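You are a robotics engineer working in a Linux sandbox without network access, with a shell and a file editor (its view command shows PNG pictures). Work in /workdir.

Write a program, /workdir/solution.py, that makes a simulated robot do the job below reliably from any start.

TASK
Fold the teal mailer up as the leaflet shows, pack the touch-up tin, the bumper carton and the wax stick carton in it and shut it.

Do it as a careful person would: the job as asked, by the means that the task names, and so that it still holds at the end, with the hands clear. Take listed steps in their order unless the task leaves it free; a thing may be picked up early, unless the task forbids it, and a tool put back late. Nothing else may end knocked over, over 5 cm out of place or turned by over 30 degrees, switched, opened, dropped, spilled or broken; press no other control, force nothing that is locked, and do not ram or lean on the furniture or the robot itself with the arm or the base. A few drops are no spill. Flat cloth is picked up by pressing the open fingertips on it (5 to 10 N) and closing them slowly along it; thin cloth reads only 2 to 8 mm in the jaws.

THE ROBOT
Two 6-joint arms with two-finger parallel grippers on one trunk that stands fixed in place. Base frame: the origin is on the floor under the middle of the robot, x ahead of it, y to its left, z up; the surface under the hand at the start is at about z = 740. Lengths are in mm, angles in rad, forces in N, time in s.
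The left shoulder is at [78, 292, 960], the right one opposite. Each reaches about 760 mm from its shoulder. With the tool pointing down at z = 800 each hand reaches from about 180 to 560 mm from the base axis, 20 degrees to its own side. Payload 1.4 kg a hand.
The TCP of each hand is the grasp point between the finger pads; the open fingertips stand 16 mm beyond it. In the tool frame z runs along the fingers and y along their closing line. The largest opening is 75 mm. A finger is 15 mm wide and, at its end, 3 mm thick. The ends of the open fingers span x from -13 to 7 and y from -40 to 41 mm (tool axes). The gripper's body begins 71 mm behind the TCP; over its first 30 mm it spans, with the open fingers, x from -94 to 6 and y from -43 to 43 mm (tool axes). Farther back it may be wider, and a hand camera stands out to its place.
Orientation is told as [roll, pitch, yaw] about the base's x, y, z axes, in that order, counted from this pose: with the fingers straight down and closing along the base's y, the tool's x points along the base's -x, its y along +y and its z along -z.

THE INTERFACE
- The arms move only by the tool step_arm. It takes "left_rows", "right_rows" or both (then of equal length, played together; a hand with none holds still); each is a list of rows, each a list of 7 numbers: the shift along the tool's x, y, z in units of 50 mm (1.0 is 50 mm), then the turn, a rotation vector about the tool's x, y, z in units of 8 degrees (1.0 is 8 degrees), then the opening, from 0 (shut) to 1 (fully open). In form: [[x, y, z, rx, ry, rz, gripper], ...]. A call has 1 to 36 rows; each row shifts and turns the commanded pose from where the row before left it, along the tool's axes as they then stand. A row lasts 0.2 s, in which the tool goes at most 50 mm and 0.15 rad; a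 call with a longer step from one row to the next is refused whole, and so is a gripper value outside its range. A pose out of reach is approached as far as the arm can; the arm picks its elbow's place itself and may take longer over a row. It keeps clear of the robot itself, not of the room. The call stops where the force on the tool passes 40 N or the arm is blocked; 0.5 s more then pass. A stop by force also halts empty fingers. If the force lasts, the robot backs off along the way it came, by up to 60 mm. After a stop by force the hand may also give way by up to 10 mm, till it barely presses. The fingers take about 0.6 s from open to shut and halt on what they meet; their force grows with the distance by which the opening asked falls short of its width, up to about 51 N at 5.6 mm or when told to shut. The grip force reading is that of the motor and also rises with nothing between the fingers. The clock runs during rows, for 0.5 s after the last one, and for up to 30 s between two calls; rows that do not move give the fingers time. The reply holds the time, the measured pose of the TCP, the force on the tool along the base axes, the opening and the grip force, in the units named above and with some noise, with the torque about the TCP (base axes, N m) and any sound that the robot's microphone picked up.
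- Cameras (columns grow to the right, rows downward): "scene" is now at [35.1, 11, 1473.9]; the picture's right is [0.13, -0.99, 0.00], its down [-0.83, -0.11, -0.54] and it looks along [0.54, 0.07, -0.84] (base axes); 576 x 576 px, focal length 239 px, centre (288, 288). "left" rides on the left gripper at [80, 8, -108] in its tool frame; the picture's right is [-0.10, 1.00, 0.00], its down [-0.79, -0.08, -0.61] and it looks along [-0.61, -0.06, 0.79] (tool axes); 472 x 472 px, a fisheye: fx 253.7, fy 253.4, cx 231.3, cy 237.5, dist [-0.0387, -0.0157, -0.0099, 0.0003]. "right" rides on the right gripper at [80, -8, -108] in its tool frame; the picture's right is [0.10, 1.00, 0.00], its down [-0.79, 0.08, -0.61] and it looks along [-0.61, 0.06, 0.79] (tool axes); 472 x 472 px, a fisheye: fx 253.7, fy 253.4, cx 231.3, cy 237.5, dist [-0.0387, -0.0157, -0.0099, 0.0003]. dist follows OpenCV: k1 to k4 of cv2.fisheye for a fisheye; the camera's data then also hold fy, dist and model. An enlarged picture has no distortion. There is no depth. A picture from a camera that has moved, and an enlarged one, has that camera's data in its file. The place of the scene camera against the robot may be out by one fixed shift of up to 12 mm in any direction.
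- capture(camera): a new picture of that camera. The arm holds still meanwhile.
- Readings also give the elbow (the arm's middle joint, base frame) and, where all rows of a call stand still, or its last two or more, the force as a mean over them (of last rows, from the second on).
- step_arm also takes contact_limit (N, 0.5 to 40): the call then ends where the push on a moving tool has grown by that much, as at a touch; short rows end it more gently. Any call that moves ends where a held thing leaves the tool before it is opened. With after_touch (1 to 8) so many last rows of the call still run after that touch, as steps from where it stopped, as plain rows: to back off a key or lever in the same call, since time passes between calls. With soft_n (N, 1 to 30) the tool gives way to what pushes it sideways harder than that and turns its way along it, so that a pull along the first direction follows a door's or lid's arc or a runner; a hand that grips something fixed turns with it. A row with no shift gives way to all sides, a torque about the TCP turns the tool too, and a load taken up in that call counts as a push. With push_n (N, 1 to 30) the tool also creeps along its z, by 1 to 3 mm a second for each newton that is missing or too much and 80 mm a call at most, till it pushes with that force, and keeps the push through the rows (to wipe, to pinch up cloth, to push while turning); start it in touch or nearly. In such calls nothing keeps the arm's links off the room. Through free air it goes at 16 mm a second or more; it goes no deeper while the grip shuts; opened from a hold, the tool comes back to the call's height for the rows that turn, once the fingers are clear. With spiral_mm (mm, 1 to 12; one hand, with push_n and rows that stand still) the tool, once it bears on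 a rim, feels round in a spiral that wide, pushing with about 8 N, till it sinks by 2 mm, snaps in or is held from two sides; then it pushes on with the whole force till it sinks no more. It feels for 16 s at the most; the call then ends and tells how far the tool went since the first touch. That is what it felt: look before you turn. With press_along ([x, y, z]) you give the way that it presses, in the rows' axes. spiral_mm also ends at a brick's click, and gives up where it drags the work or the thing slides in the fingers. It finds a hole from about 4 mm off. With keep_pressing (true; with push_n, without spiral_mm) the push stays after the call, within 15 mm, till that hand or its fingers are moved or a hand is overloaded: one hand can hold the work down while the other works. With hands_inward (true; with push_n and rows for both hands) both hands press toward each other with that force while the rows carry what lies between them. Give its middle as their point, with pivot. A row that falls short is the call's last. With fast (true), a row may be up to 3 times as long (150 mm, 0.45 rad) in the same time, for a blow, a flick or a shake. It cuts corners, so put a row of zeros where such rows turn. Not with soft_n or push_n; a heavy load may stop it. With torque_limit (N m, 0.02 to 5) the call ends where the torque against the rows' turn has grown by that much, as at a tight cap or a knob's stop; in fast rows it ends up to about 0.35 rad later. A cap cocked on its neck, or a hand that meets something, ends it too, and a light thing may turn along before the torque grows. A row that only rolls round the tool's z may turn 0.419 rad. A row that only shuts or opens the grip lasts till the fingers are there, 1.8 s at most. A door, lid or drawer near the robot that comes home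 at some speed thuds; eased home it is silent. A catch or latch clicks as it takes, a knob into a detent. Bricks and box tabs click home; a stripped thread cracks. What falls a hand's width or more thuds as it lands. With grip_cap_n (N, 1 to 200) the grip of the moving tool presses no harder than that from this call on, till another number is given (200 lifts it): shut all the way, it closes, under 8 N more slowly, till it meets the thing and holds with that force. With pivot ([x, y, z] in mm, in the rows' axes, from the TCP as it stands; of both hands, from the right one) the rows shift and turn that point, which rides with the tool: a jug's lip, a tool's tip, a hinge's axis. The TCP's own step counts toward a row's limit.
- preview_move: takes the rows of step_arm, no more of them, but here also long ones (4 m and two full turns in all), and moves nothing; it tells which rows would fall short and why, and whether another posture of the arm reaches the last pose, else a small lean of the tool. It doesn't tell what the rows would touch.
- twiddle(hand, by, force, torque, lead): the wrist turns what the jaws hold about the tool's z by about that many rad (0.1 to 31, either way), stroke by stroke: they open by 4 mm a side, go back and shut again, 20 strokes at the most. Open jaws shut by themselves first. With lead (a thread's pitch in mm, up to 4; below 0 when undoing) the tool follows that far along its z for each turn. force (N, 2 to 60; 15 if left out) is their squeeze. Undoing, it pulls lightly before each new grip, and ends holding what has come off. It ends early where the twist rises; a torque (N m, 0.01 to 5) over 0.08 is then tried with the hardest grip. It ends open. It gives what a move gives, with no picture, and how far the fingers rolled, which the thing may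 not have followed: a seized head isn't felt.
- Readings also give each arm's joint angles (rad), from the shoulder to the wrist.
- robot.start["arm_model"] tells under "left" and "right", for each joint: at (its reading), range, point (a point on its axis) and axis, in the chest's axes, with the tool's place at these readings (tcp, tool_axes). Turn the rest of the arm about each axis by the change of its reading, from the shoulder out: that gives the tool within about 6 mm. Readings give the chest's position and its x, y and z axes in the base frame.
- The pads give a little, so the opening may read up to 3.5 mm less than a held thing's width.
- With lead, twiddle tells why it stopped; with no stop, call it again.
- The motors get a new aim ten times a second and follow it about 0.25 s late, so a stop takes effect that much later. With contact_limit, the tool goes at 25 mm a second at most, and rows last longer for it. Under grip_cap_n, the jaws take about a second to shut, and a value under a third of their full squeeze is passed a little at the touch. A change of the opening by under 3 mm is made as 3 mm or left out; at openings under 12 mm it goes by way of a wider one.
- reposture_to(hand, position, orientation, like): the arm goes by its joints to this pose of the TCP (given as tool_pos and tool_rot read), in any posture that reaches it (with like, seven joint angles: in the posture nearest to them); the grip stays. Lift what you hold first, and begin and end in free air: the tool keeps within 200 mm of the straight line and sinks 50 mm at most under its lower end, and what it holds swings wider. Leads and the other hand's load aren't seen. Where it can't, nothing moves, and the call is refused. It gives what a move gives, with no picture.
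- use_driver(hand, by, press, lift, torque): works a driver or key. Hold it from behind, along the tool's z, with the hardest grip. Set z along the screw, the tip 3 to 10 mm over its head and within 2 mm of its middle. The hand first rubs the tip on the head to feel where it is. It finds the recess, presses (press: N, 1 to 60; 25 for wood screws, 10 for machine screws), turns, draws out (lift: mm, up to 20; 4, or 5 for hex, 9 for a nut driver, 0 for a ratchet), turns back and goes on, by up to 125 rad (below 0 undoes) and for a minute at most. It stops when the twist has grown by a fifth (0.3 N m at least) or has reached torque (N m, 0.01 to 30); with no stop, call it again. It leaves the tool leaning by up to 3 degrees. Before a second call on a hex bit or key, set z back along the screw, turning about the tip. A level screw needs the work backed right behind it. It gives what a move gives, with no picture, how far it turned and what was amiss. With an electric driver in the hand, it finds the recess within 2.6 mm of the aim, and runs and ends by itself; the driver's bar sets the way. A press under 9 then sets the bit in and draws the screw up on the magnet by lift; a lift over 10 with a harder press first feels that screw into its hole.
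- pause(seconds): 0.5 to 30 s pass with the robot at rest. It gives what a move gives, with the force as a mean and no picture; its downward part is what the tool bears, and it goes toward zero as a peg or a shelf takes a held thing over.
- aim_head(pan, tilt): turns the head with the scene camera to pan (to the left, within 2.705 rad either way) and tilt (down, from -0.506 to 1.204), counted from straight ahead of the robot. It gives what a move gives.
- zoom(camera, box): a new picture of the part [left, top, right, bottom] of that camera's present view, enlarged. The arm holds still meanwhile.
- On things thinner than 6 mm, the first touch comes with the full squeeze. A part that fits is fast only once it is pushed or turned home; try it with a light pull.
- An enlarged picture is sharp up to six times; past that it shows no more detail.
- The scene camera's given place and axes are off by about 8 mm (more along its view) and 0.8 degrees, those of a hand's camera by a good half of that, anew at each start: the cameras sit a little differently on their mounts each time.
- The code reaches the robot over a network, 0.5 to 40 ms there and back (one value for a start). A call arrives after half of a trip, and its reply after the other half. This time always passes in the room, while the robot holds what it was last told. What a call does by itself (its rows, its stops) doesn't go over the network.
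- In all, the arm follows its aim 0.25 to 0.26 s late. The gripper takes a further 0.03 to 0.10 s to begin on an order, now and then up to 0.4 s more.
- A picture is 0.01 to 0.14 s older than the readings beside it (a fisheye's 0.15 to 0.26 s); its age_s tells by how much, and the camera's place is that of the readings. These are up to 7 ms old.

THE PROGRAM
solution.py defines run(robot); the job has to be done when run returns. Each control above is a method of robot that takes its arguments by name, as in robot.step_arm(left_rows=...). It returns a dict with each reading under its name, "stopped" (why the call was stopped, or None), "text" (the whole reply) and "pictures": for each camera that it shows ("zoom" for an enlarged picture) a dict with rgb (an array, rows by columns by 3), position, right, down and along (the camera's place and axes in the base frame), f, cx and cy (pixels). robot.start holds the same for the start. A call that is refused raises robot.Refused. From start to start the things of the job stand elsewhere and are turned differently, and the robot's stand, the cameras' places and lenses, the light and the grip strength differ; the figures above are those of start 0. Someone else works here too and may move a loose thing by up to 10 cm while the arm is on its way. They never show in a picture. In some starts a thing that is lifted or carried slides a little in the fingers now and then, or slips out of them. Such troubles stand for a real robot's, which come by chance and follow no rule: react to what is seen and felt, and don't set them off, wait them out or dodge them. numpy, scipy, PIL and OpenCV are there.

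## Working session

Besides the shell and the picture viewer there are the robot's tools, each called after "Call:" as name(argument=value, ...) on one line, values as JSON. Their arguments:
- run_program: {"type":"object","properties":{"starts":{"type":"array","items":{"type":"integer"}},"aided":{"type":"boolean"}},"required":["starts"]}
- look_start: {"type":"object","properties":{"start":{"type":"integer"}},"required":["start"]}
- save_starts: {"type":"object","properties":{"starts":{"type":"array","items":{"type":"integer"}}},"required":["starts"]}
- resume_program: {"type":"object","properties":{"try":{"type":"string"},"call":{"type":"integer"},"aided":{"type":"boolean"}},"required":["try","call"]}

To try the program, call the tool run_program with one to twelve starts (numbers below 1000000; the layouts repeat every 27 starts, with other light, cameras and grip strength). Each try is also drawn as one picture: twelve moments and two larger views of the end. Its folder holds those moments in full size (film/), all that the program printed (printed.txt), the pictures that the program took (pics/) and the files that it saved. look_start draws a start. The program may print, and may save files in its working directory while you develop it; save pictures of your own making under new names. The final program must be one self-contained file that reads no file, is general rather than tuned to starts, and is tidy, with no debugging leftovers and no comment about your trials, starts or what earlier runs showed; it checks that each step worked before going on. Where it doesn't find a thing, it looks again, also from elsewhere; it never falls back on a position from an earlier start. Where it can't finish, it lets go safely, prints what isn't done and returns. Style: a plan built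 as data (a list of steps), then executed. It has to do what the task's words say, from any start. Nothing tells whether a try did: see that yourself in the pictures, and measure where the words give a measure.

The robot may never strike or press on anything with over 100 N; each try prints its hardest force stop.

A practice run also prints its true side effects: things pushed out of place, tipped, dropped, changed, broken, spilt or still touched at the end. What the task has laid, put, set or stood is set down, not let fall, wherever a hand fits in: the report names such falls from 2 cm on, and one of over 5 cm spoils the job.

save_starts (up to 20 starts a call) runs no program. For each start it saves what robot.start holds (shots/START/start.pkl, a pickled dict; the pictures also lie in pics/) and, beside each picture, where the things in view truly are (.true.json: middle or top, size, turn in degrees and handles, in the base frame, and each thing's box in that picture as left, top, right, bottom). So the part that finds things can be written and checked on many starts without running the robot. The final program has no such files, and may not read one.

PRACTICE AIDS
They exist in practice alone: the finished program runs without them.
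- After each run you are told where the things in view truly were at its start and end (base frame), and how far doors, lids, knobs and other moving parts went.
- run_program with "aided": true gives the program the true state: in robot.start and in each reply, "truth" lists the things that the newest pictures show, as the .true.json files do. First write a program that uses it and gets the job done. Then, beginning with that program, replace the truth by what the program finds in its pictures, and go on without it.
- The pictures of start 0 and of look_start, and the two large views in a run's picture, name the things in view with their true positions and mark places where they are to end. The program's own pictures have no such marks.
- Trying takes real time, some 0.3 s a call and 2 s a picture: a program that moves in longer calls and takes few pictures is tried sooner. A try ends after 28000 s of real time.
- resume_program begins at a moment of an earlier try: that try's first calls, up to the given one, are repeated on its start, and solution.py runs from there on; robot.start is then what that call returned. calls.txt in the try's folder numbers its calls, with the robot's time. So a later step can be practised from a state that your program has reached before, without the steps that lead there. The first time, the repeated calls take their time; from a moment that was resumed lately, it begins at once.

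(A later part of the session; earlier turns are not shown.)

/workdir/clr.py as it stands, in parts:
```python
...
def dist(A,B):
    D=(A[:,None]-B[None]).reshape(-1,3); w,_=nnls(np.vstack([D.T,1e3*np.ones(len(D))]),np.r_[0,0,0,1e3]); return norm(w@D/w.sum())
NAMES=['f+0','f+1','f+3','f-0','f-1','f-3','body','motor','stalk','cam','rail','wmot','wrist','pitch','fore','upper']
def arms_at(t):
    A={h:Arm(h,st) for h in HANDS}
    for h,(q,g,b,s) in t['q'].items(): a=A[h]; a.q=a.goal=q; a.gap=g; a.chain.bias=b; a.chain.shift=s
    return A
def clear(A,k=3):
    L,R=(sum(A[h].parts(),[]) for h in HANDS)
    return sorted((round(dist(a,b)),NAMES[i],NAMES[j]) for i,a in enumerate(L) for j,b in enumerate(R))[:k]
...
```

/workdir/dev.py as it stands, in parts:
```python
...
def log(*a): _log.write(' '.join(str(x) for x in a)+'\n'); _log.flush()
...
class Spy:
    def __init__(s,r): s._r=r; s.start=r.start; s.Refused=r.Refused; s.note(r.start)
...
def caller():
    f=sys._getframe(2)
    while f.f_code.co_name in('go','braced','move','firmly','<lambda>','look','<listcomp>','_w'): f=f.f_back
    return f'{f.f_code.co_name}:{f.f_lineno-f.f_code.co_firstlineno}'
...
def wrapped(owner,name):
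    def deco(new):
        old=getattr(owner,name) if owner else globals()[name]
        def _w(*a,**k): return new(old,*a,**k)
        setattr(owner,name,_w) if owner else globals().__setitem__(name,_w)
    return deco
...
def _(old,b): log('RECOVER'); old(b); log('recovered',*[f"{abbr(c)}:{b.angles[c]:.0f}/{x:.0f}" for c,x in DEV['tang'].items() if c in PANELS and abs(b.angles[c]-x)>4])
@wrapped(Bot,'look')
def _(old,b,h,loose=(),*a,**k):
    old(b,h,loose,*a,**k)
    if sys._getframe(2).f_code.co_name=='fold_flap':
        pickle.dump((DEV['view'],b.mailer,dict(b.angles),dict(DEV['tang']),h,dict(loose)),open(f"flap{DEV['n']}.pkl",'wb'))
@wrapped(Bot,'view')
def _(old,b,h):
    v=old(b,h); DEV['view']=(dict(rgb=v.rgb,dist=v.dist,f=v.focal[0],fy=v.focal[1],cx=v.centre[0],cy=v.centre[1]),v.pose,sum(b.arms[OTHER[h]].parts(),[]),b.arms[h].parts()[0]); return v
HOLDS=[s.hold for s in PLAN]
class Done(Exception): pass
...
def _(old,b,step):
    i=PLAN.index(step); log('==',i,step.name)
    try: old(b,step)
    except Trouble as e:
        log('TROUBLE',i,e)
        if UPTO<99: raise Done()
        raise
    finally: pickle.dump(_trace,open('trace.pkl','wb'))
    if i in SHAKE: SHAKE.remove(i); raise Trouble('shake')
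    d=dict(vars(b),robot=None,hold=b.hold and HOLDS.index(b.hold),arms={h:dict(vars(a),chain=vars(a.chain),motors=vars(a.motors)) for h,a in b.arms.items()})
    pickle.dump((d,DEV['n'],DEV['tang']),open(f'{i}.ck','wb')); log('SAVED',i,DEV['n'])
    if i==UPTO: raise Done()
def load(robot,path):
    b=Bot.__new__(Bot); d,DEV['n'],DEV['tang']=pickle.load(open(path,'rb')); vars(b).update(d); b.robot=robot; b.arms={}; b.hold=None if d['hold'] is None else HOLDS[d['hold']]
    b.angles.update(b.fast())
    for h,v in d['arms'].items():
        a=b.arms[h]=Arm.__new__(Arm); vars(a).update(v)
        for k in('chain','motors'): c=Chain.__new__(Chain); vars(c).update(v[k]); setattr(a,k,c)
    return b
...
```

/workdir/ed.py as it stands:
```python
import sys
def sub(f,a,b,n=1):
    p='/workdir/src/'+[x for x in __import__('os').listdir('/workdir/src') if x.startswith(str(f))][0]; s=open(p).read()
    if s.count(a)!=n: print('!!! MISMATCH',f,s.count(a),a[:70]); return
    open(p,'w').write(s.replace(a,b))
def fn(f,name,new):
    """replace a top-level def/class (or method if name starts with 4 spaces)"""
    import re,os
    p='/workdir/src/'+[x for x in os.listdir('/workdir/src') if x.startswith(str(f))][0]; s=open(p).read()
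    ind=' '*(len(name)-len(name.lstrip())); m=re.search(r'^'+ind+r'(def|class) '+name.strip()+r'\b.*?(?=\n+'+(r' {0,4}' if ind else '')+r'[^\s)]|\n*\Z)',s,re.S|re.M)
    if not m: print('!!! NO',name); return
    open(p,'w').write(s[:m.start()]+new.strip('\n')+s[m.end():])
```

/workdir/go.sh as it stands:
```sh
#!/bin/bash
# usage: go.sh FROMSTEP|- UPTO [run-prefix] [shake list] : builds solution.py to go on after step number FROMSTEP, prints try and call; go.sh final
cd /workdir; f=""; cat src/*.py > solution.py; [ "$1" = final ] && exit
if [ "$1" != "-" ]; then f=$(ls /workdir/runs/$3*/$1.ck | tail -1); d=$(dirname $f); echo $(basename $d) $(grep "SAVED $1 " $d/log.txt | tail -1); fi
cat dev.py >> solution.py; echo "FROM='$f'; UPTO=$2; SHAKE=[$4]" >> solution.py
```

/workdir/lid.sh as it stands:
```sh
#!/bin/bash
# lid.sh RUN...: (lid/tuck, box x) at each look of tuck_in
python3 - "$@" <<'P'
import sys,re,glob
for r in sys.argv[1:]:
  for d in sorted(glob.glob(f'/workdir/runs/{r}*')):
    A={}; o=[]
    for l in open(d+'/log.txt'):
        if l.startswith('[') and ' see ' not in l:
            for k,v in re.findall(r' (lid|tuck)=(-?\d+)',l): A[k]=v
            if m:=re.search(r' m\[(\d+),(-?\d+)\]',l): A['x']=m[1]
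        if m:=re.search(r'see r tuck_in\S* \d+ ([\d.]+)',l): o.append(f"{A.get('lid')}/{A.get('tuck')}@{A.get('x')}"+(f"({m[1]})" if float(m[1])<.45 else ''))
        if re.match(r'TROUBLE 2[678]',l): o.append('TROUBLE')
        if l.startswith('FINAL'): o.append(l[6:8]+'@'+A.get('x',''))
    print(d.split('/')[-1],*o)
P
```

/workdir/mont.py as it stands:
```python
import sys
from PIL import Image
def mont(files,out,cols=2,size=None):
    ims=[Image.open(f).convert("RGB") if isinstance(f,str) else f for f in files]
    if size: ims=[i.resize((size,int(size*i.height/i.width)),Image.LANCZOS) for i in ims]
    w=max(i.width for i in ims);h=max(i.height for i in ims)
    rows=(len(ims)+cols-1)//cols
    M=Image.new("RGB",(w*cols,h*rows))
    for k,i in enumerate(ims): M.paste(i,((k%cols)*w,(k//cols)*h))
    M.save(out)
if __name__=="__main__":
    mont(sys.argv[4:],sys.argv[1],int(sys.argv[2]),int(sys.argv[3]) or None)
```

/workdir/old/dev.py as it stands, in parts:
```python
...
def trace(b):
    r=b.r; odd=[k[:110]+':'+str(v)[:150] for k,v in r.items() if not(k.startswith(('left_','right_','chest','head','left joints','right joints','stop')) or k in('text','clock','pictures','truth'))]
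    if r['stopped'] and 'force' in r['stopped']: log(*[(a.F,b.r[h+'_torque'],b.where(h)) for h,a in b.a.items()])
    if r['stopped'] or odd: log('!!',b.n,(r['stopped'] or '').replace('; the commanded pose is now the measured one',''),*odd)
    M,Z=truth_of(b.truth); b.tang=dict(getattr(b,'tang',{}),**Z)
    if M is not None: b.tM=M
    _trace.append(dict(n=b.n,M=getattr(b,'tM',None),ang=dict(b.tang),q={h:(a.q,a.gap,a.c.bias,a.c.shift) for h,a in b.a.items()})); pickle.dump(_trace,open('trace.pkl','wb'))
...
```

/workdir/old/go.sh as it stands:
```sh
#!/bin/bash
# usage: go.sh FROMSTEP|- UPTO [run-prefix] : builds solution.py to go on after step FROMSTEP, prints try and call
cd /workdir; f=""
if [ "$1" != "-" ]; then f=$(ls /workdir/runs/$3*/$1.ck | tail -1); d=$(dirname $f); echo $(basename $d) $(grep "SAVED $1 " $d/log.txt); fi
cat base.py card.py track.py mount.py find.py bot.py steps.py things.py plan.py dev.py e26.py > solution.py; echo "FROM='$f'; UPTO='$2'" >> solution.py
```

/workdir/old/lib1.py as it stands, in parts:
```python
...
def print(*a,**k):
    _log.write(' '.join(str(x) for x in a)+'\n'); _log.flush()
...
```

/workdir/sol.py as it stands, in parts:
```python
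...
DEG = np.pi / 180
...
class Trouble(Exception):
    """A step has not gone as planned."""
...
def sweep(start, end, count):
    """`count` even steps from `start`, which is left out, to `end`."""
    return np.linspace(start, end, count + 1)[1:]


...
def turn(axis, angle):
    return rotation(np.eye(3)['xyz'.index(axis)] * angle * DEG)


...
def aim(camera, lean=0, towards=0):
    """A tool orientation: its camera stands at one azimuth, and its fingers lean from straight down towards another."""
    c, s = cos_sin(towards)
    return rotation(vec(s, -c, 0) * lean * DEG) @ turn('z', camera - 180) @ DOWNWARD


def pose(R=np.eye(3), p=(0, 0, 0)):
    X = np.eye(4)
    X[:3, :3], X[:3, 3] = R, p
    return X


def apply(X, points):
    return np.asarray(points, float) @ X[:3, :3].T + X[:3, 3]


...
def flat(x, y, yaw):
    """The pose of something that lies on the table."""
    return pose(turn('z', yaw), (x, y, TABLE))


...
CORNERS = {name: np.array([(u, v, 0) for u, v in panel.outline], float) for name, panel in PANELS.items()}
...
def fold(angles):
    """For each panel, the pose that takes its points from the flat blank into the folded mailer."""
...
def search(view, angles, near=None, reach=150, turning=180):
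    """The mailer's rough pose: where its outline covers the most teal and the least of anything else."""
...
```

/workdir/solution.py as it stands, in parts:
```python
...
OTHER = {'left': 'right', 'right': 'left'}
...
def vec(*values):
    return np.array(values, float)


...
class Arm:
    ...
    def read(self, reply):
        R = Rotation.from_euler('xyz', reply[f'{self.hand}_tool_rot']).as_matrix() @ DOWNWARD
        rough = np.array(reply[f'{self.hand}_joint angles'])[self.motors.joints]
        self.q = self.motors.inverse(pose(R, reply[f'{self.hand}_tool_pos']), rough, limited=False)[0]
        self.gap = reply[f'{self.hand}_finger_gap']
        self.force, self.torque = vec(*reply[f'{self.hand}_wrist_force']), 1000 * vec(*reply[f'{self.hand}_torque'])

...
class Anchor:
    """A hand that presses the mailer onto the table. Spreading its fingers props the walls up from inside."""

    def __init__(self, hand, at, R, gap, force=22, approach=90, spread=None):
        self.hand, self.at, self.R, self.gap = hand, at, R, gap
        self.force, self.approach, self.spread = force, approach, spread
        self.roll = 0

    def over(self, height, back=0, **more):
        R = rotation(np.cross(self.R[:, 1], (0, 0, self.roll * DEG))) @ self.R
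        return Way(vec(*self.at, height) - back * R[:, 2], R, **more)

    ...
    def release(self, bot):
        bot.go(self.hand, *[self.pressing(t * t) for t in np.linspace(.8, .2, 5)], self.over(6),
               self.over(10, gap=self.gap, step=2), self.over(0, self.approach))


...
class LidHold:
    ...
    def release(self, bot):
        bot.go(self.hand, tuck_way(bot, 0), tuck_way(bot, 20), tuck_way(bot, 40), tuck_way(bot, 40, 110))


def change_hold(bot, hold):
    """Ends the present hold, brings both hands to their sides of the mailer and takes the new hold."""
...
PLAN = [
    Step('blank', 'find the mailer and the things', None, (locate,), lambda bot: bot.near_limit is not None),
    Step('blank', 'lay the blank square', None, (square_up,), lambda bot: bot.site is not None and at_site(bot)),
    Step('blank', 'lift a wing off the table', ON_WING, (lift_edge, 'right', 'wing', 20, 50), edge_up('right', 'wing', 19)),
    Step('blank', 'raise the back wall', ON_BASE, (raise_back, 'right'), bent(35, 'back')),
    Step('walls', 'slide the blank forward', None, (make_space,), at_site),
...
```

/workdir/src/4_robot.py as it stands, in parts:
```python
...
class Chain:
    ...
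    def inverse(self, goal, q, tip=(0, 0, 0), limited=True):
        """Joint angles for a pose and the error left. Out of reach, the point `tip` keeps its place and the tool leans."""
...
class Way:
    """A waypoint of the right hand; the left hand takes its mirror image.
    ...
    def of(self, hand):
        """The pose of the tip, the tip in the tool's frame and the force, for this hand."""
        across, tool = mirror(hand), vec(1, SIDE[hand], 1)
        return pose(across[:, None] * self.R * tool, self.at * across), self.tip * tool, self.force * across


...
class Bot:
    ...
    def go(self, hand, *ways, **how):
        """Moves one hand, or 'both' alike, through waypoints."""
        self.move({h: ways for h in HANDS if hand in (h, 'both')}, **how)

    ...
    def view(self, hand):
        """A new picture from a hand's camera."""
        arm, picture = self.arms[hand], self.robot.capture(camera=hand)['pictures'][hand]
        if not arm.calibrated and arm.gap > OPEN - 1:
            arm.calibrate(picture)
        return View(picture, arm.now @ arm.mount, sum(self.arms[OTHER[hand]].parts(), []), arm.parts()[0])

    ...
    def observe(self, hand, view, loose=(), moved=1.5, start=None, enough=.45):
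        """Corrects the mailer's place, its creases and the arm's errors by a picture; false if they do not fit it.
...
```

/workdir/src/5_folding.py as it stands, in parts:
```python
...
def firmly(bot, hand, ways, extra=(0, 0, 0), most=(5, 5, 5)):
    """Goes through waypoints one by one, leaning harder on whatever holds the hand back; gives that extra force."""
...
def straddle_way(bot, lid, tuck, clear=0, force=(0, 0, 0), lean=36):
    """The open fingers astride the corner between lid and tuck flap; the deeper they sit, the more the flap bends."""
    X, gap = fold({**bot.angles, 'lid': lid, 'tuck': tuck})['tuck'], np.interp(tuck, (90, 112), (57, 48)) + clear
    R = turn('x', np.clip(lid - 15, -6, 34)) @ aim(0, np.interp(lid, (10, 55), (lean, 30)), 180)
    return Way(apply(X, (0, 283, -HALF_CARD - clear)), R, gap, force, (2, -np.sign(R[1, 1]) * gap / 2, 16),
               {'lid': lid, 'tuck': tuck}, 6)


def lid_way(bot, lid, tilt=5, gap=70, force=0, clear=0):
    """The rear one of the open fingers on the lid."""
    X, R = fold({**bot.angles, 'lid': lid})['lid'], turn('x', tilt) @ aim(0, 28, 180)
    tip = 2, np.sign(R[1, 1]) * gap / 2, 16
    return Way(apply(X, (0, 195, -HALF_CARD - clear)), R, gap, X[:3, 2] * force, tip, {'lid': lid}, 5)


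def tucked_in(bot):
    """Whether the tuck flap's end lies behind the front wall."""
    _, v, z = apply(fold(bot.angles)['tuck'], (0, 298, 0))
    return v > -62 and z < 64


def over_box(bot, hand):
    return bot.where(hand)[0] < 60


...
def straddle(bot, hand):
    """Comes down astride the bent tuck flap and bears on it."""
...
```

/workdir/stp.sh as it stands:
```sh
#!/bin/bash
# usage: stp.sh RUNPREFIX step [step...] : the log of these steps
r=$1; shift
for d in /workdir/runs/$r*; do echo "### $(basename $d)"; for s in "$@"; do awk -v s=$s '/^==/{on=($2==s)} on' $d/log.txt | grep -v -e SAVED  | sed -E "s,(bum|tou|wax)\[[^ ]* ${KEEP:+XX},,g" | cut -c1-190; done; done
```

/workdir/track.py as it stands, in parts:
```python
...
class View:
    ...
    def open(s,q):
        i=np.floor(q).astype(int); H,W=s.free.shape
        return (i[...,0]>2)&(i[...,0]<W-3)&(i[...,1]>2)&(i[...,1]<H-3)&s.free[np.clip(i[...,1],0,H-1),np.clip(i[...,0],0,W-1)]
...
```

```bash
cd /workdir && ls runs/127_start73 | head -20; ls runs/127_start73/film; python3 mont.py /tmp/m.png 4 400 runs/127_start73/v560.jpg runs/127_start73/v565.jpg runs/127_start73/v570.jpg runs/127_start73/v576.jpg runs/127_start73/v582.jpg runs/127_start73/v588.jpg runs/127_start73/v607.jpg runs/127_start73/v615.jpg; ./stp.sh 122_start73 27 | tail -22; ./stp.sh 127_start81 27 | tail -22
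```

```text
0.ck
1.ck
10.ck
11.ck
12.ck
13.ck
14.ck
15.ck
16.ck
17.ck
18.ck
19.ck
2.ck
20.ck
21.ck
22.ck
23.ck
24.ck
25.ck
26.ck
00_0s.png
01_41s.png
02_100s.png
03_165s.png
04_267s.png
05_421s.png
06_643s.png
07_758s.png
08_904s.png
09_1082s.png
10_1299s.png
11_1384s.png
[622] see r tuck_in:10 155 0.87  [0.8 1.2 0. ] back:89/91 lid:20/19 tuck:114/115
[623] tuck_in:23 lid=20 | r [1,-20,139] e[1,0,1] g48
[624] tuck_in:23 lid=24 | r [1,-25,134] e[1,0,1] g48
[625] tuck_in:23 lid=28 | r [1,-29,129] e[1,-1,1] g48
[626] tuck_in:23 lid=32 | r [1,-32,123] e[1,0,1] g48
[627] see r tuck_in:10 160 0.97  [0.3 0.4 0. ] back:89/91 lid:32/32 tuck:114/115
[628] tuck_in:23 lid=33 | r [1,-33,122] e[1,0,1] g48
[629] tuck_in:23 lid=37 | r [1,-37,116] e[1,0,1] g48
[630] tuck_in:23 lid=41 | r [1,-40,109] e[1,-1,0] g48
[631] tuck_in:23 lid=45 | r [1,-43,103] e[1,-1,1] g48
[632] see r tuck_in:10 127 0.86  [ 0.2  0.6 -0.4] back:89/91 lid:45/45 tuck:114/115
[633] tuck_in:23 lid=46 | r [1,-43,100] e[1,0,0] g48
[634] tuck_in:23 lid=48 m[421,-4]-89 | r [0,-42,95] e[0,2,2] g48
[635] tuck_in:23 lid=54 m[423,-3]-89 | r [-1,-43,88] e[-1,2,1] g48
[636] tuck_in:23 lid=60 m[424,-3]-89 tuck=110 | r [-1,-46,81] e[-1,0,1] g48
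[637] see r tuck_in:10 202 0.66  [ 1.3 -3.8  2.9] back:89/91 lid:59/60 tuck:110/110
[638] tuck_in:23 lid=65 m[432,-2]-89 tuck=106 | r [1,-43,78] e[1,3,-2] g48
[639] tuck_in:23 m[433,-2]-89 | r [0,-43,78] e[0,2,0] g48
[640] tuck_in:23  | r [0,-44,78] e[0,2,1] g48
[641] tuck_in:23 lid=67 | r [0,-44,76] e[0,2,1] g48
[642] see r tuck_in:10 217 0.73  [ 0.8 -8.8  1. ] back:89/91 lid:66/67 tuck:106/105
[643] tuck_in:26 lid=80 m[427,-4]-90 tuck=98 | r [3,-18,86] e[3,-11,-10] g70
[575] see r tuck_in:10 179 0.89  [ 0.7 -0.2 -0.4] back:89/91 lid:18/17 tuck:114/115
[576] tuck_in:23  | r [1,-18,143] e[1,1,1] g48
[577] tuck_in:23 lid=22 | r [1,-23,138] e[1,0,1] g48
[578] tuck_in:23 lid=26 | r [1,-27,132] e[1,0,1] g48
[579] tuck_in:23 lid=29 | r [0,-31,127] e[0,0,1] g49
[580] see r tuck_in:10 179 0.95  [0.2 0.3 0.6] back:89/91 lid:30/29 tuck:113/115
[581] tuck_in:23 m[411,-3]-91 | r [0,-31,126] e[0,1,1] g49
[582] tuck_in:23 lid=34 | r [0,-35,120] e[0,0,1] g49
[583] tuck_in:23 lid=38 m[412,-2]-92 | r [-1,-37,113] e[-1,0,0] g49
[584] tuck_in:23 lid=42 m[413,-2]-92 | r [-1,-39,107] e[-1,1,0] g49
[585] see r tuck_in:10 138 0.86  [ 2.1 -2.6  0.6] back:89/91 lid:43/42 tuck:112/115
[586] tuck_in:23 lid=45 m[417,0]-92 | r [-1,-40,102] e[-1,2,-1] g49
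[587] tuck_in:23 lid=48 | r [-1,-41,97] e[-1,2,1] g49
[588] tuck_in:23 lid=54 m[419,1]-92 tuck=113 | r [-2,-43,89] e[-2,2,0] g49
[589] tuck_in:23 lid=62 m[422,1]-92 tuck=107 | r [-2,-45,80] e[-2,1,-2] g49
[590] see r tuck_in:10 225 0.71  [ 1.9 -6.1  2.8] back:89/91 lid:60/62 tuck:109/107
[591] tuck_in:23 lid=67 m[432,2]-93 tuck=105 | r [-2,-41,78] e[-2,3,0] g48
[592] tuck_in:23 lid=68 m[432,2]-92 | r [-2,-41,76] e[-2,3,0] g48
[593] tuck_in:23 lid=69 | r [-1,-41,74] e[-1,3,0] g48
[594] tuck_in:23 lid=71 tuck=103 | r [-1,-42,72] e[-1,3,-1] g48
[595] see r tuck_in:10 230 0.67  [  1.3 -12.8  -0.1] back:89/91 lid:70/71 tuck:98/103
[596] tuck_in:26 lid=86 m[429,0]-93 tuck=94 | r [3,-18,80] e[3,-11,-16] g70
```

View /tmp/m.png

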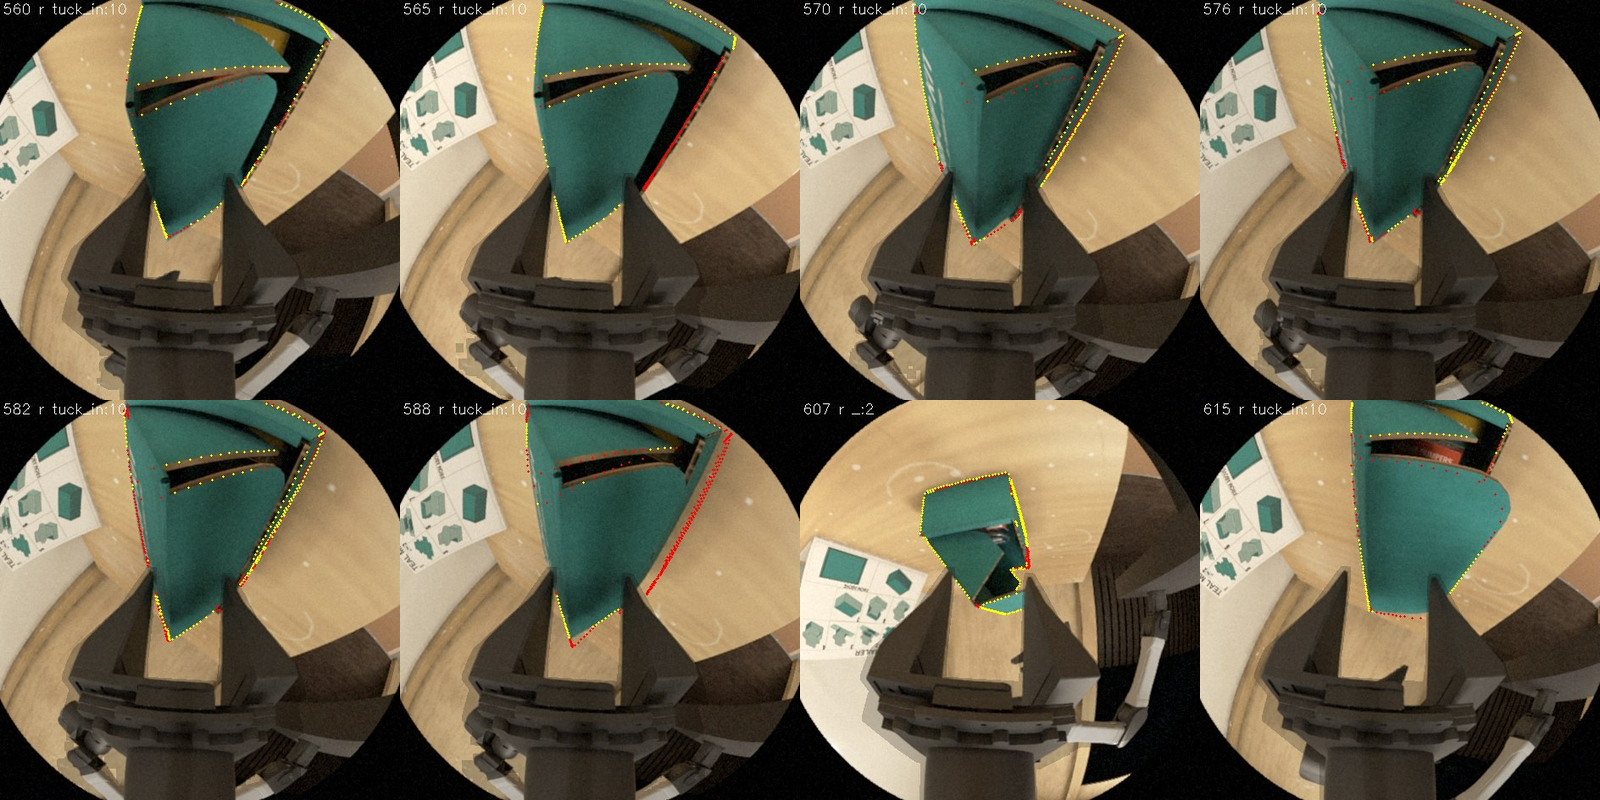

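```bash
cd /workdir && cat clr.py near.py && cat src/*.py > sol.py && grep -h "see r tuck_in" runs/12[0-7]_*/log.txt runs/117_*/log.txt | grep -oE "[0-9]+ [01]\.[0-9]+ .*lid:[0-9]+/[0-9]+ tuck:[0-9]+/[0-9]+" | python3 -c "
import sys,re,numpy as np
R=[]
for l in sys.stdin:
    m=re.search(r'lid:(\d+)/(\d+) tuck:(\d+)/(\d+)',l); R.append([float(l.split()[1])]+list(map(int,m.groups())))
R=np.array(R)
for lo,hi in((0,15),(15,30),(30,42),(42,52),(52,58),(58,64),(64,80)):
    s=R[(R[:,2]>=lo)&(R[:,2]<hi)&(R[:,4]>98)]
    print(lo,hi,len(s),'agree',np.percentile(s[:,0],(0,50)).round(2),'lid err',np.percentile(s[:,1]-s[:,2],(0,50,100)),'tuck err',np.percentile(s[:,3]-s[:,4],(0,10,50,90,100)),'true tuck',np.percentile(s[:,4],(0,50,100)))
"
```

```text
import sys,pickle,numpy as np
from sol import *
from scipy.optimize import minimize, linprog, nnls
np.set_printoptions(precision=2,suppress=True,linewidth=170)
st=pickle.load(open('shots/0/start.pkl','rb'))
def dist(A,B):
    D=(A[:,None]-B[None]).reshape(-1,3); w,_=nnls(np.vstack([D.T,1e3*np.ones(len(D))]),np.r_[0,0,0,1e3]); return norm(w@D/w.sum())
NAMES=['f+0','f+1','f+3','f-0','f-1','f-3','body','motor','stalk','cam','rail','wmot','wrist','pitch','fore','upper']
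def arms_at(t):
    A={h:Arm(h,st) for h in HANDS}
    for h,(q,g,b,s) in t['q'].items(): a=A[h]; a.q=a.goal=q; a.gap=g; a.chain.bias=b; a.chain.shift=s
    return A
def clear(A,k=3):
    L,R=(sum(A[h].parts(),[]) for h in HANDS)
    return sorted((round(dist(a,b)),NAMES[i],NAMES[j]) for i,a in enumerate(L) for j,b in enumerate(R))[:k]
if __name__=='__main__':
  for spec in sys.argv[1:]:
    d,n=spec.split(':'); T=pickle.load(open(f'runs/{d}/trace.pkl','rb')); t=[t for t in T if t['n']<=int(n)][-1]; A=arms_at(t)
    print(spec,clear(A),'L',A['left'].q,'R',A['right'].q)
  print(A['right'].chain.limits.T)
import sys; sys.path.insert(0,'/workdir')
from clr import *
def near(spec,k=4):
    d,n=spec.split(':'); T=pickle.load(open(f'runs/{d}/trace.pkl','rb')); t=[t for t in T if t['n']<=int(n)][-1]; A=arms_at(t)
    P={nm:apply(t['M']@X,CORNERS[nm]) for nm,X in fold(t['ang']).items()}
    for h in HANDS: print(spec,h,sorted((round(dist(a,b)),NAMES[i],nm) for i,a in enumerate(sum(A[h].parts(),[])) for nm,b in P.items() if i>5)[:k])
for s in sys.argv[1:]: near(s)
0 15 55 agree [0.42 0.85] lid err [-1.  0.  3.] tuck err [-4. -2. -1.  0.  0.] true tuck [103. 111. 121.]
15 30 52 agree [0.46 0.87] lid err [-2.  1.  7.] tuck err [-14.  -2.  -1.  -1.   1.] true tuck [110. 115. 128.]
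30 42 33 agree [0.45 0.82] lid err [-1.  1.  5.] tuck err [-4. -2. -1. -1.  3.] true tuck [102. 115. 118.]
42 52 28 agree [0.16 0.64] lid err [-2.  0.  6.] tuck err [-3.  -3.  -1.   0.3  8. ] true tuck [103. 115. 117.]
52 58 14 agree [0.21 0.44] lid err [-4.  0.  2.] tuck err [-3. -1.  0.  1. 18.] true tuck [103.  114.5 118. ]
58 64 22 agree [0.32 0.55] lid err [-3. -1.  3.] tuck err [-8. -1.  0.  2.  3.] true tuck [107. 111. 115.]
64 80 24 agree [0.33 0.62] lid err [-3. -1.  0.] tuck err [-7. -5.  0.  1.  2.] true tuck [103. 106. 115.]
```

```bash
cd /workdir && cat > /tmp/bs.py <<'E'
import sys; sys.path.insert(0,'/workdir')
import os; os.chdir('/workdir')
from clr import *
T=pickle.load(open('runs/127_start73/trace.pkl','rb'))
for n in (543,569):
  t=[t for t in T if t['n']<=n][-1]
  for dx in (-25,25):
   M=flat(420+dx,0,-90)
   for u,cam,lean,tow in ((20,300,48,210),(20,310,48,220),(25,290,45,200),(10,320,45,230),(20,0,30,200),(0,0,25,205),(20,0,40,200),(0,0,40,205),(20,10,40,200),(20,350,40,200)):
    A=arms_at(t); a=A['left']; w=Way((u,63,2),aim(cam,lean,tow),0)
    X,tip,_=w.of('left'); q,e=a.chain.inverse(M@X@pose(p=-tip),a.home,tip); a.q=q; a.gap=0
    P={nm:apply(M@Y,CORNERS[nm]) for nm,Y in fold(t['ang']).items()}
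    parts=sum(a.parts(),[])
    print(n,dx,(u,cam,lean,tow),'err %.1f'%e,(q/DEG).round(),sorted((round(dist(p,b)),NAMES[i],nm) for i,p in enumerate(parts) for nm,b in P.items() if i not in(0,3))[:2],clear(A,1),'low',round(min(p[:,2].min() for p in parts[1:3]+parts[4:])-740),'far',round(max(p[:,0].max() for p in parts)))
print((a.chain.limits.T/DEG).round())
E
python3 /tmp/bs.py
```

```text
543 -25 (20, 300, 48, 210) err 6.5 [ 20.  84.  29.  68.  43. -12.] [(10, 'f-1', 'back'), (11, 'body', 'lid')] [(87, 'pitch', 'f-3')] low 24 far 603
543 -25 (20, 310, 48, 220) err 13.2 [ 21.  83.  29.  69.  44. -19.] [(5, 'body', 'lid'), (9, 'f-1', 'back')] [(76, 'pitch', 'f-3')] low 25 far 600
543 -25 (25, 290, 45, 200) err 0.0 [19. 81. 36. 64. 45. -4.] [(11, 'f-1', 'back'), (13, 'f+1', 'back')] [(91, 'pitch', 'f-3')] low 26 far 600
543 -25 (10, 320, 45, 230) err 18.9 [ 24.  82.  29.  68.  49. -24.] [(0, 'body', 'lid'), (5, 'f-1', 'back')] [(47, 'pitch', 'f-3')] low 28 far 593
543 -25 (20, 0, 30, 200) err 0.0 [ 28.  64.  58.  53.  60. -64.] [(0, 'body', 'lid'), (0, 'f-1', 'back')] [(8, 'pitch', 'f-3')] low 37 far 545
543 -25 (0, 0, 25, 205) err 0.0 [ 32.  72.  42.  63.  65. -61.] [(0, 'body', 'lid'), (0, 'f-1', 'back')] [(0, 'motor', 'f-0')] low 39 far 547
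543 -25 (20, 0, 40, 200) err 0.0 [ 25.  65.  60.  51.  50. -67.] [(0, 'body', 'back'), (0, 'body', 'lid')] [(29, 'rail', 'f-0')] low 31 far 556
543 -25 (0, 0, 40, 205) err 0.0 [ 27.  72.  45.  61.  50. -66.] [(0, 'body', 'lid'), (0, 'wmot', 'left wing')] [(16, 'rail', 'f-0')] low 31 far 568
543 -25 (20, 10, 40, 200) err 0.0 [ 25.  62.  64.  49.  50. -77.] [(0, 'body', 'back'), (0, 'body', 'left wing')] [(29, 'rail', 'f-0')] low 32 far 549
543 -25 (20, 350, 40, 200) err 0.0 [ 25.  67.  56.  53.  50. -57.] [(0, 'body', 'lid'), (0, 'f-1', 'back')] [(32, 'rail', 'f-0')] low 30 far 564
543 25 (20, 300, 48, 210) err 16.2 [18. 84. 29. 57. 43. -5.] [(0, 'body', 'lid'), (0, 'f-1', 'back')] [(103, 'body', 'f-0')] low 24 far 621
543 25 (20, 310, 48, 220) err 22.9 [ 19.  83.  29.  58.  45. -13.] [(0, 'body', 'lid'), (0, 'f-1', 'back')] [(94, 'pitch', 'f-3')] low 25 far 618
543 25 (25, 290, 45, 200) err 8.8 [17. 84. 29. 58. 45.  1.] [(0, 'body', 'lid'), (2, 'f-1', 'back')] [(104, 'body', 'f-0')] low 26 far 621
543 25 (10, 320, 45, 230) err 28.6 [ 21.  82.  29.  58.  49. -20.] [(0, 'body', 'lid'), (0, 'f-1', 'back')] [(65, 'pitch', 'f-3')] low 28 far 612
543 25 (20, 0, 30, 200) err 2.6 [ 26.  79.  29.  66.  60. -66.] [(0, 'body', 'lid'), (0, 'f-1', 'back')] [(18, 'pitch', 'f-3')] low 37 far 586
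543 25 (0, 0, 25, 205) err 7.0 [ 29.  78.  29.  63.  65. -62.] [(0, 'body', 'lid'), (0, 'f-1', 'back')] [(0, 'pitch', 'f-3')] low 39 far 574
543 25 (20, 0, 40, 200) err 2.1 [ 23.  80.  29.  66.  50. -69.] [(0, 'body', 'back'), (0, 'body', 'lid')] [(38, 'body', 'f-0')] low 31 far 599
543 25 (0, 0, 40, 205) err 6.7 [ 25.  80.  29.  63.  50. -65.] [(0, 'body', 'back'), (0, 'body', 'lid')] [(30, 'body', 'f-0')] low 31 far 595
543 25 (20, 10, 40, 200) err 0.6 [ 23.  80.  29.  68.  50. -79.] [(0, 'body', 'back'), (0, 'body', 'left wing')] [(42, 'body', 'f-0')] low 32 far 597
543 25 (20, 350, 40, 200) err 3.6 [ 22.  80.  29.  64.  50. -58.] [(0, 'body', 'back'), (0, 'body', 'lid')] [(40, 'body', 'f-0')] low 31 far 602
569 -25 (20, 300, 48, 210) err 6.5 [ 20.  84.  29.  68.  43. -12.] [(11, 'f-1', 'back'), (15, 'f+1', 'back')] [(69, 'body', 'f-0')] low 24 far 603
569 -25 (20, 310, 48, 220) err 13.2 [ 21.  83.  29.  69.  44. -19.] [(10, 'f-1', 'back'), (12, 'f-1', 'lid')] [(66, 'body', 'f-0')] low 25 far 600
569 -25 (25, 290, 45, 200) err 0.0 [19. 81. 36. 64. 45. -4.] [(12, 'f-1', 'back'), (14, 'f+1', 'back')] [(71, 'body', 'f-0')] low 26 far 600
569 -25 (10, 320, 45, 230) err 18.9 [ 24.  82.  29.  68.  49. -24.] [(7, 'f-1', 'back'), (7, 'f-1', 'lid')] [(52, 'body', 'f-0')] low 28 far 592
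569 -25 (20, 0, 30, 200) err 0.0 [ 28.  64.  58.  53.  60. -64.] [(0, 'body', 'lid'), (0, 'f-1', 'back')] [(19, 'body', 'f-0')] low 37 far 545
569 -25 (0, 0, 25, 205) err 0.0 [ 32.  72.  42.  63.  65. -61.] [(0, 'f-1', 'back'), (0, 'f-1', 'lid')] [(18, 'body', 'f-0')] low 39 far 547
569 -25 (20, 0, 40, 200) err 0.0 [ 25.  65.  60.  51.  50. -67.] [(0, 'body', 'back'), (0, 'body', 'lid')] [(30, 'body', 'f-0')] low 31 far 556
569 -25 (0, 0, 40, 205) err 0.0 [ 27.  72.  45.  61.  50. -66.] [(0, 'body', 'lid'), (3, 'body', 'back')] [(31, 'body', 'f-0')] low 31 far 568
569 -25 (20, 10, 40, 200) err 0.0 [ 25.  62.  64.  49.  50. -77.] [(0, 'body', 'back'), (0, 'body', 'lid')] [(20, 'body', 'f-0')] low 32 far 549
569 -25 (20, 350, 40, 200) err 0.0 [ 25.  67.  56.  53.  50. -57.] [(0, 'f-1', 'back'), (0, 'f-3', 'back')] [(40, 'body', 'f-0')] low 30 far 564
569 25 (20, 300, 48, 210) err 16.2 [18. 84. 29. 57. 43. -5.] [(2, 'f-1', 'back'), (2, 'f-3', 'back')] [(99, 'body', 'f-0')] low 24 far 621
569 25 (20, 310, 48, 220) err 22.9 [ 19.  83.  29.  58.  45. -13.] [(0, 'f-1', 'back'), (0, 'f-3', 'back')] [(95, 'body', 'f-0')] low 25 far 618
569 25 (25, 290, 45, 200) err 8.8 [17. 84. 29. 58. 45.  1.] [(4, 'f-1', 'back'), (4, 'f-1', 'lid')] [(102, 'body', 'f-0')] low 26 far 621
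569 25 (10, 320, 45, 230) err 28.6 [ 21.  82.  29.  58.  49. -20.] [(0, 'f-1', 'back'), (0, 'f-1', 'lid')] [(82, 'body', 'f-0')] low 28 far 612
569 25 (20, 0, 30, 200) err 2.6 [ 26.  79.  29.  66.  60. -66.] [(0, 'body', 'lid'), (0, 'f-1', 'back')] [(64, 'body', 'f-0')] low 37 far 586
569 25 (0, 0, 25, 205) err 7.0 [ 29.  78.  29.  63.  65. -62.] [(0, 'body', 'lid'), (0, 'f-1', 'back')] [(58, 'body', 'f-0')] low 39 far 574
569 25 (20, 0, 40, 200) err 2.1 [ 23.  80.  29.  66.  50. -69.] [(0, 'body', 'back'), (0, 'body', 'lid')] [(75, 'body', 'f-0')] low 31 far 599
569 25 (0, 0, 40, 205) err 6.7 [ 25.  80.  29.  63.  50. -65.] [(0, 'body', 'back'), (0, 'body', 'lid')] [(70, 'body', 'f-0')] low 31 far 595
569 25 (20, 10, 40, 200) err 0.6 [ 23.  80.  29.  68.  50. -79.] [(0, 'body', 'back'), (0, 'body', 'lid')] [(65, 'body', 'f-0')] low 32 far 597
569 25 (20, 350, 40, 200) err 3.6 [ 22.  80.  29.  64.  50. -58.] [(0, 'body', 'back'), (0, 'body', 'lid')] [(82, 'body', 'f-0')] low 31 far 602
[[-148.  -88.    2.  -88.    2. -118.]
 [ 173.  118.  175.   88.  178.  118.]]
```

```bash
cd /workdir && cp -r src /tmp/src_127 && cat > /tmp/e.py <<'E'
from ed import *
fn(5,'tuck_in','''
def tuck_in(bot, hand, clearing=113):
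    """Bends the tuck flap until it clears the front wall, and swings the lid down, with a look after each stage."""
    def way(lid, tuck):
        inward, forward = np.interp(tuck, (90, 110), (4, 2.5)), np.interp(tuck, (90, 110), (-1.5, 1.5))
        _, push, up = turn('x', lid) @ (0, -forward, -inward)
        spared = max(push, 0) * (tuck > 105)  # or the box would slide
        return straddle_way(bot, lid, tuck, force=(0, push - spared, up - spared / 2))

    if not over_box(bot, hand):
        straddle(bot, hand)
    aimed, extra = clearing - 3, (0, 0, 0)
    for stage in range(18):
        seen = bot.observe(hand, bot.view(hand), {'lid': 5, 'tuck': 5}, moved=3, enough=.25)
        lid, tuck = bot.angles['lid'], bot.angles['tuck']
        if seen and tucked_in(bot):
            break
        if not seen or tuck < np.interp(lid, (45, 62), (55, 95)):
            raise Trouble('the tuck flap has slipped from the fingers')
        if stage and tuck > 95 and lid < 56:
            aimed += np.interp(tuck - clearing, (-8, 2, 12), (4, -1, -10))
        if tuck < clearing - 5 and lid < 56:
            goal = min(aimed, tuck + 28)
            path = zip(sweep(lid, min(lid + 3, 52), 5), [*sweep(tuck, goal, 4), goal])
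        else:
            path = [(angle, aimed) for angle in sweep(lid, lid + np.clip(64 - lid, 4, 15), 4)]
        extra = firmly(bot, hand, [way(*angles) for angles in path], extra, most=(1, 1, 5))
    else:
        raise Trouble('the tuck flap would not go in')
    bot.go(hand, lid_way(bot, 66, 28, 54, 5), lid_way(bot, 70, 15, 70, 5), settle=2, grip_cap_n=200)
    bot.angles['tuck'] = 106
''')
E
python3 /tmp/e.py 2>&1 || PYTHONPATH=/workdir python3 /tmp/e.py; ./go.sh 26 99 127_start73; grep -n "SAVED 26" runs/127_start*/log.txt
```

```text
127_start73 SAVED 26 543
runs/127_start62/log.txt:627:SAVED 26 607
runs/127_start65/log.txt:612:SAVED 26 606
runs/127_start73/log.txt:561:SAVED 26 543
runs/127_start78/log.txt:625:SAVED 26 614
runs/127_start81/log.txt:582:SAVED 26 563
runs/127_start82/log.txt:615:SAVED 26 599
```

Call:
resume_program(try="127_start73", call=543, aided=true)

```text
start 73: the program ran to its end; ended at 1049 s after 52 calls; force stops 0; side effects: none; picture: runs/128_start73/film.png
truly, at the start (base frame, mm): teal mailer middle [380.0, -76.0, 741.0], turned -77.0 degrees; touch-up tin middle [512.0, 192.0, 751.0], turned -6.0 degrees; teal mailer inside top [384.0, -75.0, 743.0], turned -77.0 degrees; bumper carton middle [563.0, -361.0, 750.0], turned 154.0 degrees; wax stick carton middle [676.0, -259.0, 749.0], turned 6.0 degrees; teal mailer right front ear middle [322.0, -219.0, 741.0], turned to -0.0 degrees (shut 90.0, open 0.0); teal mailer left front ear middle [264.0, 25.0, 741.0], turned to -0.0 degrees (shut 90.0, open 0.0); teal mailer right outer wall middle [412.0, -211.0, 741.0], turned to -0.0 degrees (shut 90.0, open 0.0); teal mailer left outer wall middle [348.0, 58.0, 741.0], turned to -0.0 degrees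 (shut 90.0, open 0.0); teal mailer left wall top middle [339.0, 95.0, 741.0], turned to 0.0 degrees (shut 90.0, open 0.0); teal mailer right wall top middle [421.0, -247.0, 741.0], turned to 0.0 degrees (shut 90.0, open 0.0); teal mailer left inner wall middle [331.0, 131.0, 741.0], turned to 0.0 degrees (shut 90.0, open 0.0); teal mailer front wall middle [292.0, -97.0, 741.0], turned to 0.0 degrees (shut 90.0, open 0.0); teal mailer right inner wall middle [429.0, -284.0, 741.0], turned to 0.0 degrees (shut 90.0, open 0.0); teal mailer right back ear middle [496.0, -177.0, 741.0], turned to 0.0 degrees (shut 90.0, open 0.0); teal mailer left back ear middle [438.0, 66.0, 741.0], turned to 0.0 degrees (shut 90.0, open 0.0)
truly, at the end (base frame, mm): teal mailer middle [431.0, 1.0, 741.0], turned -92.0 degrees; touch-up tin middle [433.0, 52.0, 754.0], turned 8.0 degrees; teal mailer inside top [435.0, 0.0, 743.0], turned -92.0 degrees; bumper carton middle [436.0, -12.0, 753.0], turned 179.0 degrees; teal mailer right wall top middle [428.0, -100.0, 811.0], turned to 80.9 degrees (shut 90.0, open 0.0); teal mailer right front ear middle [397.0, -99.0, 775.0], turned to 89.5 degrees (shut 90.0, open 0.0); teal mailer left front ear middle [402.0, 101.0, 775.0], turned to 89.5 degrees (shut 90.0, open 0.0); teal mailer left wall top middle [434.0, 101.0, 811.0], turned to 80.8 degrees (shut 90.0, open 0.0); teal mailer right outer wall middle [428.0, -103.0, 776.0], turned to 89.7 degrees (shut 90.0, open 0.0); teal mailer right inner wall middle [428.0, -96.0, 778.0], turned to 98.4 degrees (shut 90.0, open 0.0); teal mailer left outer wall middle [434.0, 104.0, 776.0], turned to 89.7 degrees (shut 90.0, open 0.0); teal mailer left inner wall middle [434.0, 97.0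, 778.0], turned to 98.5 degrees (shut 90.0, open 0.0); teal mailer left lid wing middle [435.0, 91.0, 783.0], turned to 93.9 degrees (shut 90.0, open 0.0); teal mailer right back ear middle [459.0, -100.0, 774.0], turned to 89.5 degrees (shut 90.0, open 0.0); teal mailer left back ear middle [464.0, 100.0, 774.0], turned to 89.5 degrees (shut 90.0, open 0.0)
truly, parts that move: teal mailer right front ear turns from 90 (shut) to 0 (open) degrees: -0 at the start, -77.1 to 159.1 on the way, 89.5 at the end; teal mailer left front ear turns from 90 (shut) to 0 (open) degrees: -0 at the start, -77.1 to 158.4 on the way, 89.5 at the end; teal mailer right outer wall turns from 90 (shut) to 0 (open) degrees: -0 at the start, -0.2 to 90.4 on the way, 89.7 at the end; teal mailer left outer wall turns from 90 (shut) to 0 (open) degrees: -0 at the start, -3 to 90.4 on the way, 89.7 at the end; teal mailer left wall top turns from 90 (shut) to 0 (open) degrees: 0 at the start, -0.9 to 99 on the way, 80.8 at the end; teal mailer right wall top turns from 90 (shut) to 0 (open) degrees: 0 at the start, -0.6 to 99.2 on the way, 80.9 at the end; teal mailer left inner wall turns from 90 (shut) to 0 (open) degrees: 0 at the start, 0 to 110.2 on the way, 98.5 at the end; teal mailer front wall turns from 90 (shut) to 0 (open) degrees: 0 at the start, 0 to 162.4 on the way, 89.4 at the end
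```

```bash
cd /workdir && ./lid.sh 128 && ./stp.sh 128 27 28 | tail -32
```

```text
128_start73 None/None@None 7/111@426 18/115@426 30/115@427 43/115@428 60/109@432 68/105@438 ok@431
[562] tuck_in:25 lid=35 m[428,1]-91 | r [-1,-34,118] e[-1,1,1] g49
[563] tuck_in:25 lid=39 | r [-1,-37,111] e[-1,1,0] g49
[564] tuck_in:25 lid=43 | r [-1,-40,104] e[-1,0,0] g49
[565] see r tuck_in:12 132 0.87  [ 1.6 -0.4 -0.2] back:89/91 lid:43/43 tuck:114/115
[566] tuck_in:25 lid=45 | r [1,-42,101] e[1,-1,-2] g49
[567] tuck_in:25 lid=49 m[429,1]-91 | r [0,-44,94] e[0,-1,-2] g48
[568] tuck_in:25 lid=52 m[431,3]-91 | r [-2,-43,90] e[-2,2,1] g49
[569] tuck_in:25 lid=60 m[432,3]-91 tuck=109 | r [-3,-47,81] e[-3,-1,-2] g49
[570] see r tuck_in:12 164 0.53  [ 1.3 -1.7  1.7] back:89/91 lid:59/60 tuck:110/109
[571] tuck_in:25 lid=65 m[435,3]-91 tuck=106 | r [-1,-47,77] e[-1,-1,-3] g48
[572] tuck_in:25 lid=66 m[437,4]-91 | r [-2,-46,76] e[-2,0,-2] g48
[573] tuck_in:25 | r [-1,-45,75] e[-1,1,0] g48
[574] tuck_in:25 lid=68 m[438,4]-91 tuck=105 | r [-2,-45,72] e[-2,1,0] g48
[575] see r tuck_in:12 208 0.66  [ 0.7 -7.8  1.7] back:89/91 lid:67/68 tuck:98/105
[576] tuck_in:28 lid=83 m[431,0]-92 tuck=96 | r [2,-16,82] e[2,-10,-15] g70
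== 28 press the lid shut
[577] press_home:7 lid=88 tuck=92 | r [2,-16,76] e[2,-7,-13] g70
[578] press_home:7 lid=91 tuck=88 | r [0,-18,72] e[0,-7,-8] g70
[579] press_home:7  | r [0,-18,71] e[0,-6,-2] g70
[580] press_home:7  | r [0,-18,70] e[0,-7,0] g70
[582] press_home:9 m[431,1]-92 | r [2,-12,126] e[2,-1,-7] g70
[583] change_hold:6  | l [228,-31,191] e[-2,-1,1] g28 | r [232,-26,184] e[2,4,-6] g70
[585] look_at_lid:2  | r [175,-47,145] e[0,-2,-5] g50
rescan
[587] see r _:2 301 0.74  [-2.   4.1 -0.1]
[588] withdraw:6  | l [234,402,191] e[0,0,0] g44
[589] withdraw:8  | l [290,402,285] e[0,-2,0] g44
[590] withdraw:6  | r [169,369,141] e[0,0,-4] g75
[591] withdraw:8  | r [246,354,217] e[1,1,-6] g75
[592] let_go:14  | l [431,209,210] e[1,-1,0] g44
[594] let_go:14  | r [430,209,206] e[0,-1,-4] g75
FINAL ok lid~89 lt=81 lw=94 lid=92 rt=81 rw=96 tuck=88
```

```bash
cd /workdir && cat > /tmp/e.py <<'E'
from ed import *
sub(5,'''    def __init__(self, hand, at, R, gap, force=22, approach=90, spread=None):
        self.hand, self.at, self.R, self.gap = hand, at, R, gap
''','''    def __init__(self, hand, at, R, gap, force=22, approach=90, spread=None, height=0):
        self.hand, self.at, self.R, self.gap = hand, vec(*at, height), R, gap
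''')
sub(5,"Way(vec(*self.at, height) - back * R[:, 2], R, **more)","Way(self.at + (0, 0, height) - back * R[:, 2], R, **more)")
sub(5,'''    if not over_box(bot, hand):
        straddle(bot, hand)
    aimed''','''    if not over_box(bot, hand):  # a lid that has sprung half open passes the push on to the box
        change_hold(bot, Anchor(OTHER[hand], (99, -8), aim(0, 52, 180), 60, force=18, height=72))
        straddle(bot, hand)
    aimed''')
sub(5,'''    bot.angles['tuck'] = 106
''','''    bot.angles['tuck'] = 106
    if bot.hold:
        bot.hold.release(bot)
        bot.hold = None
''')
E
PYTHONPATH=/workdir python3 /tmp/e.py
python3 - <<'E'
s=open('/workdir/dev.py').read()
s=s.replace("HOLDS=[s.hold for s in PLAN]","""@wrapped(None,'firmly')
def _(old,b,*a,**k):
    r=old(b,*a,**k)
    if 'lid' in SHAKE and b.angles['lid']>50 and len(b.latched)==2: SHAKE.remove('lid'); raise Trouble('shake lid')
    return r
HOLDS=[s.hold for s in PLAN]""")
s=s.replace("    i=PLAN.index(step); log('==',i,step.name)\n","    i=PLAN.index(step); log('==',i,step.name)\n    if i==27 and 'out' in SHAKE and 'lid' not in SHAKE: SHAKE.remove('out'); return\n")
s=s.replace("""@wrapped(Bot,'look')
def _(old,b,h,loose=(),*a,**k):
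    old(b,h,loose,*a,**k)
    if sys._getframe(2).f_code.co_name=='fold_flap':
        pickle.dump((DEV['view'],b.mailer,dict(b.angles),dict(DEV['tang']),h,dict(loose)),open(f"flap{DEV['n']}.pkl",'wb'))
""","")
s=s.replace("while f.f_code.co_name in('go','braced','move','firmly','<lambda>','look','<listcomp>','_w')","while f.f_code.co_name in('go','braced','move','firmly','<lambda>','look','<listcomp>','_w','_')")
open('/workdir/dev.py','w').write(s)
E
./go.sh 26 99 127_start73 "'lid'"; tail -1 solution.py
```

```text
127_start73 SAVED 26 543
FROM='/workdir/runs/127_start73/26.ck'; UPTO=99; SHAKE=['lid']
```

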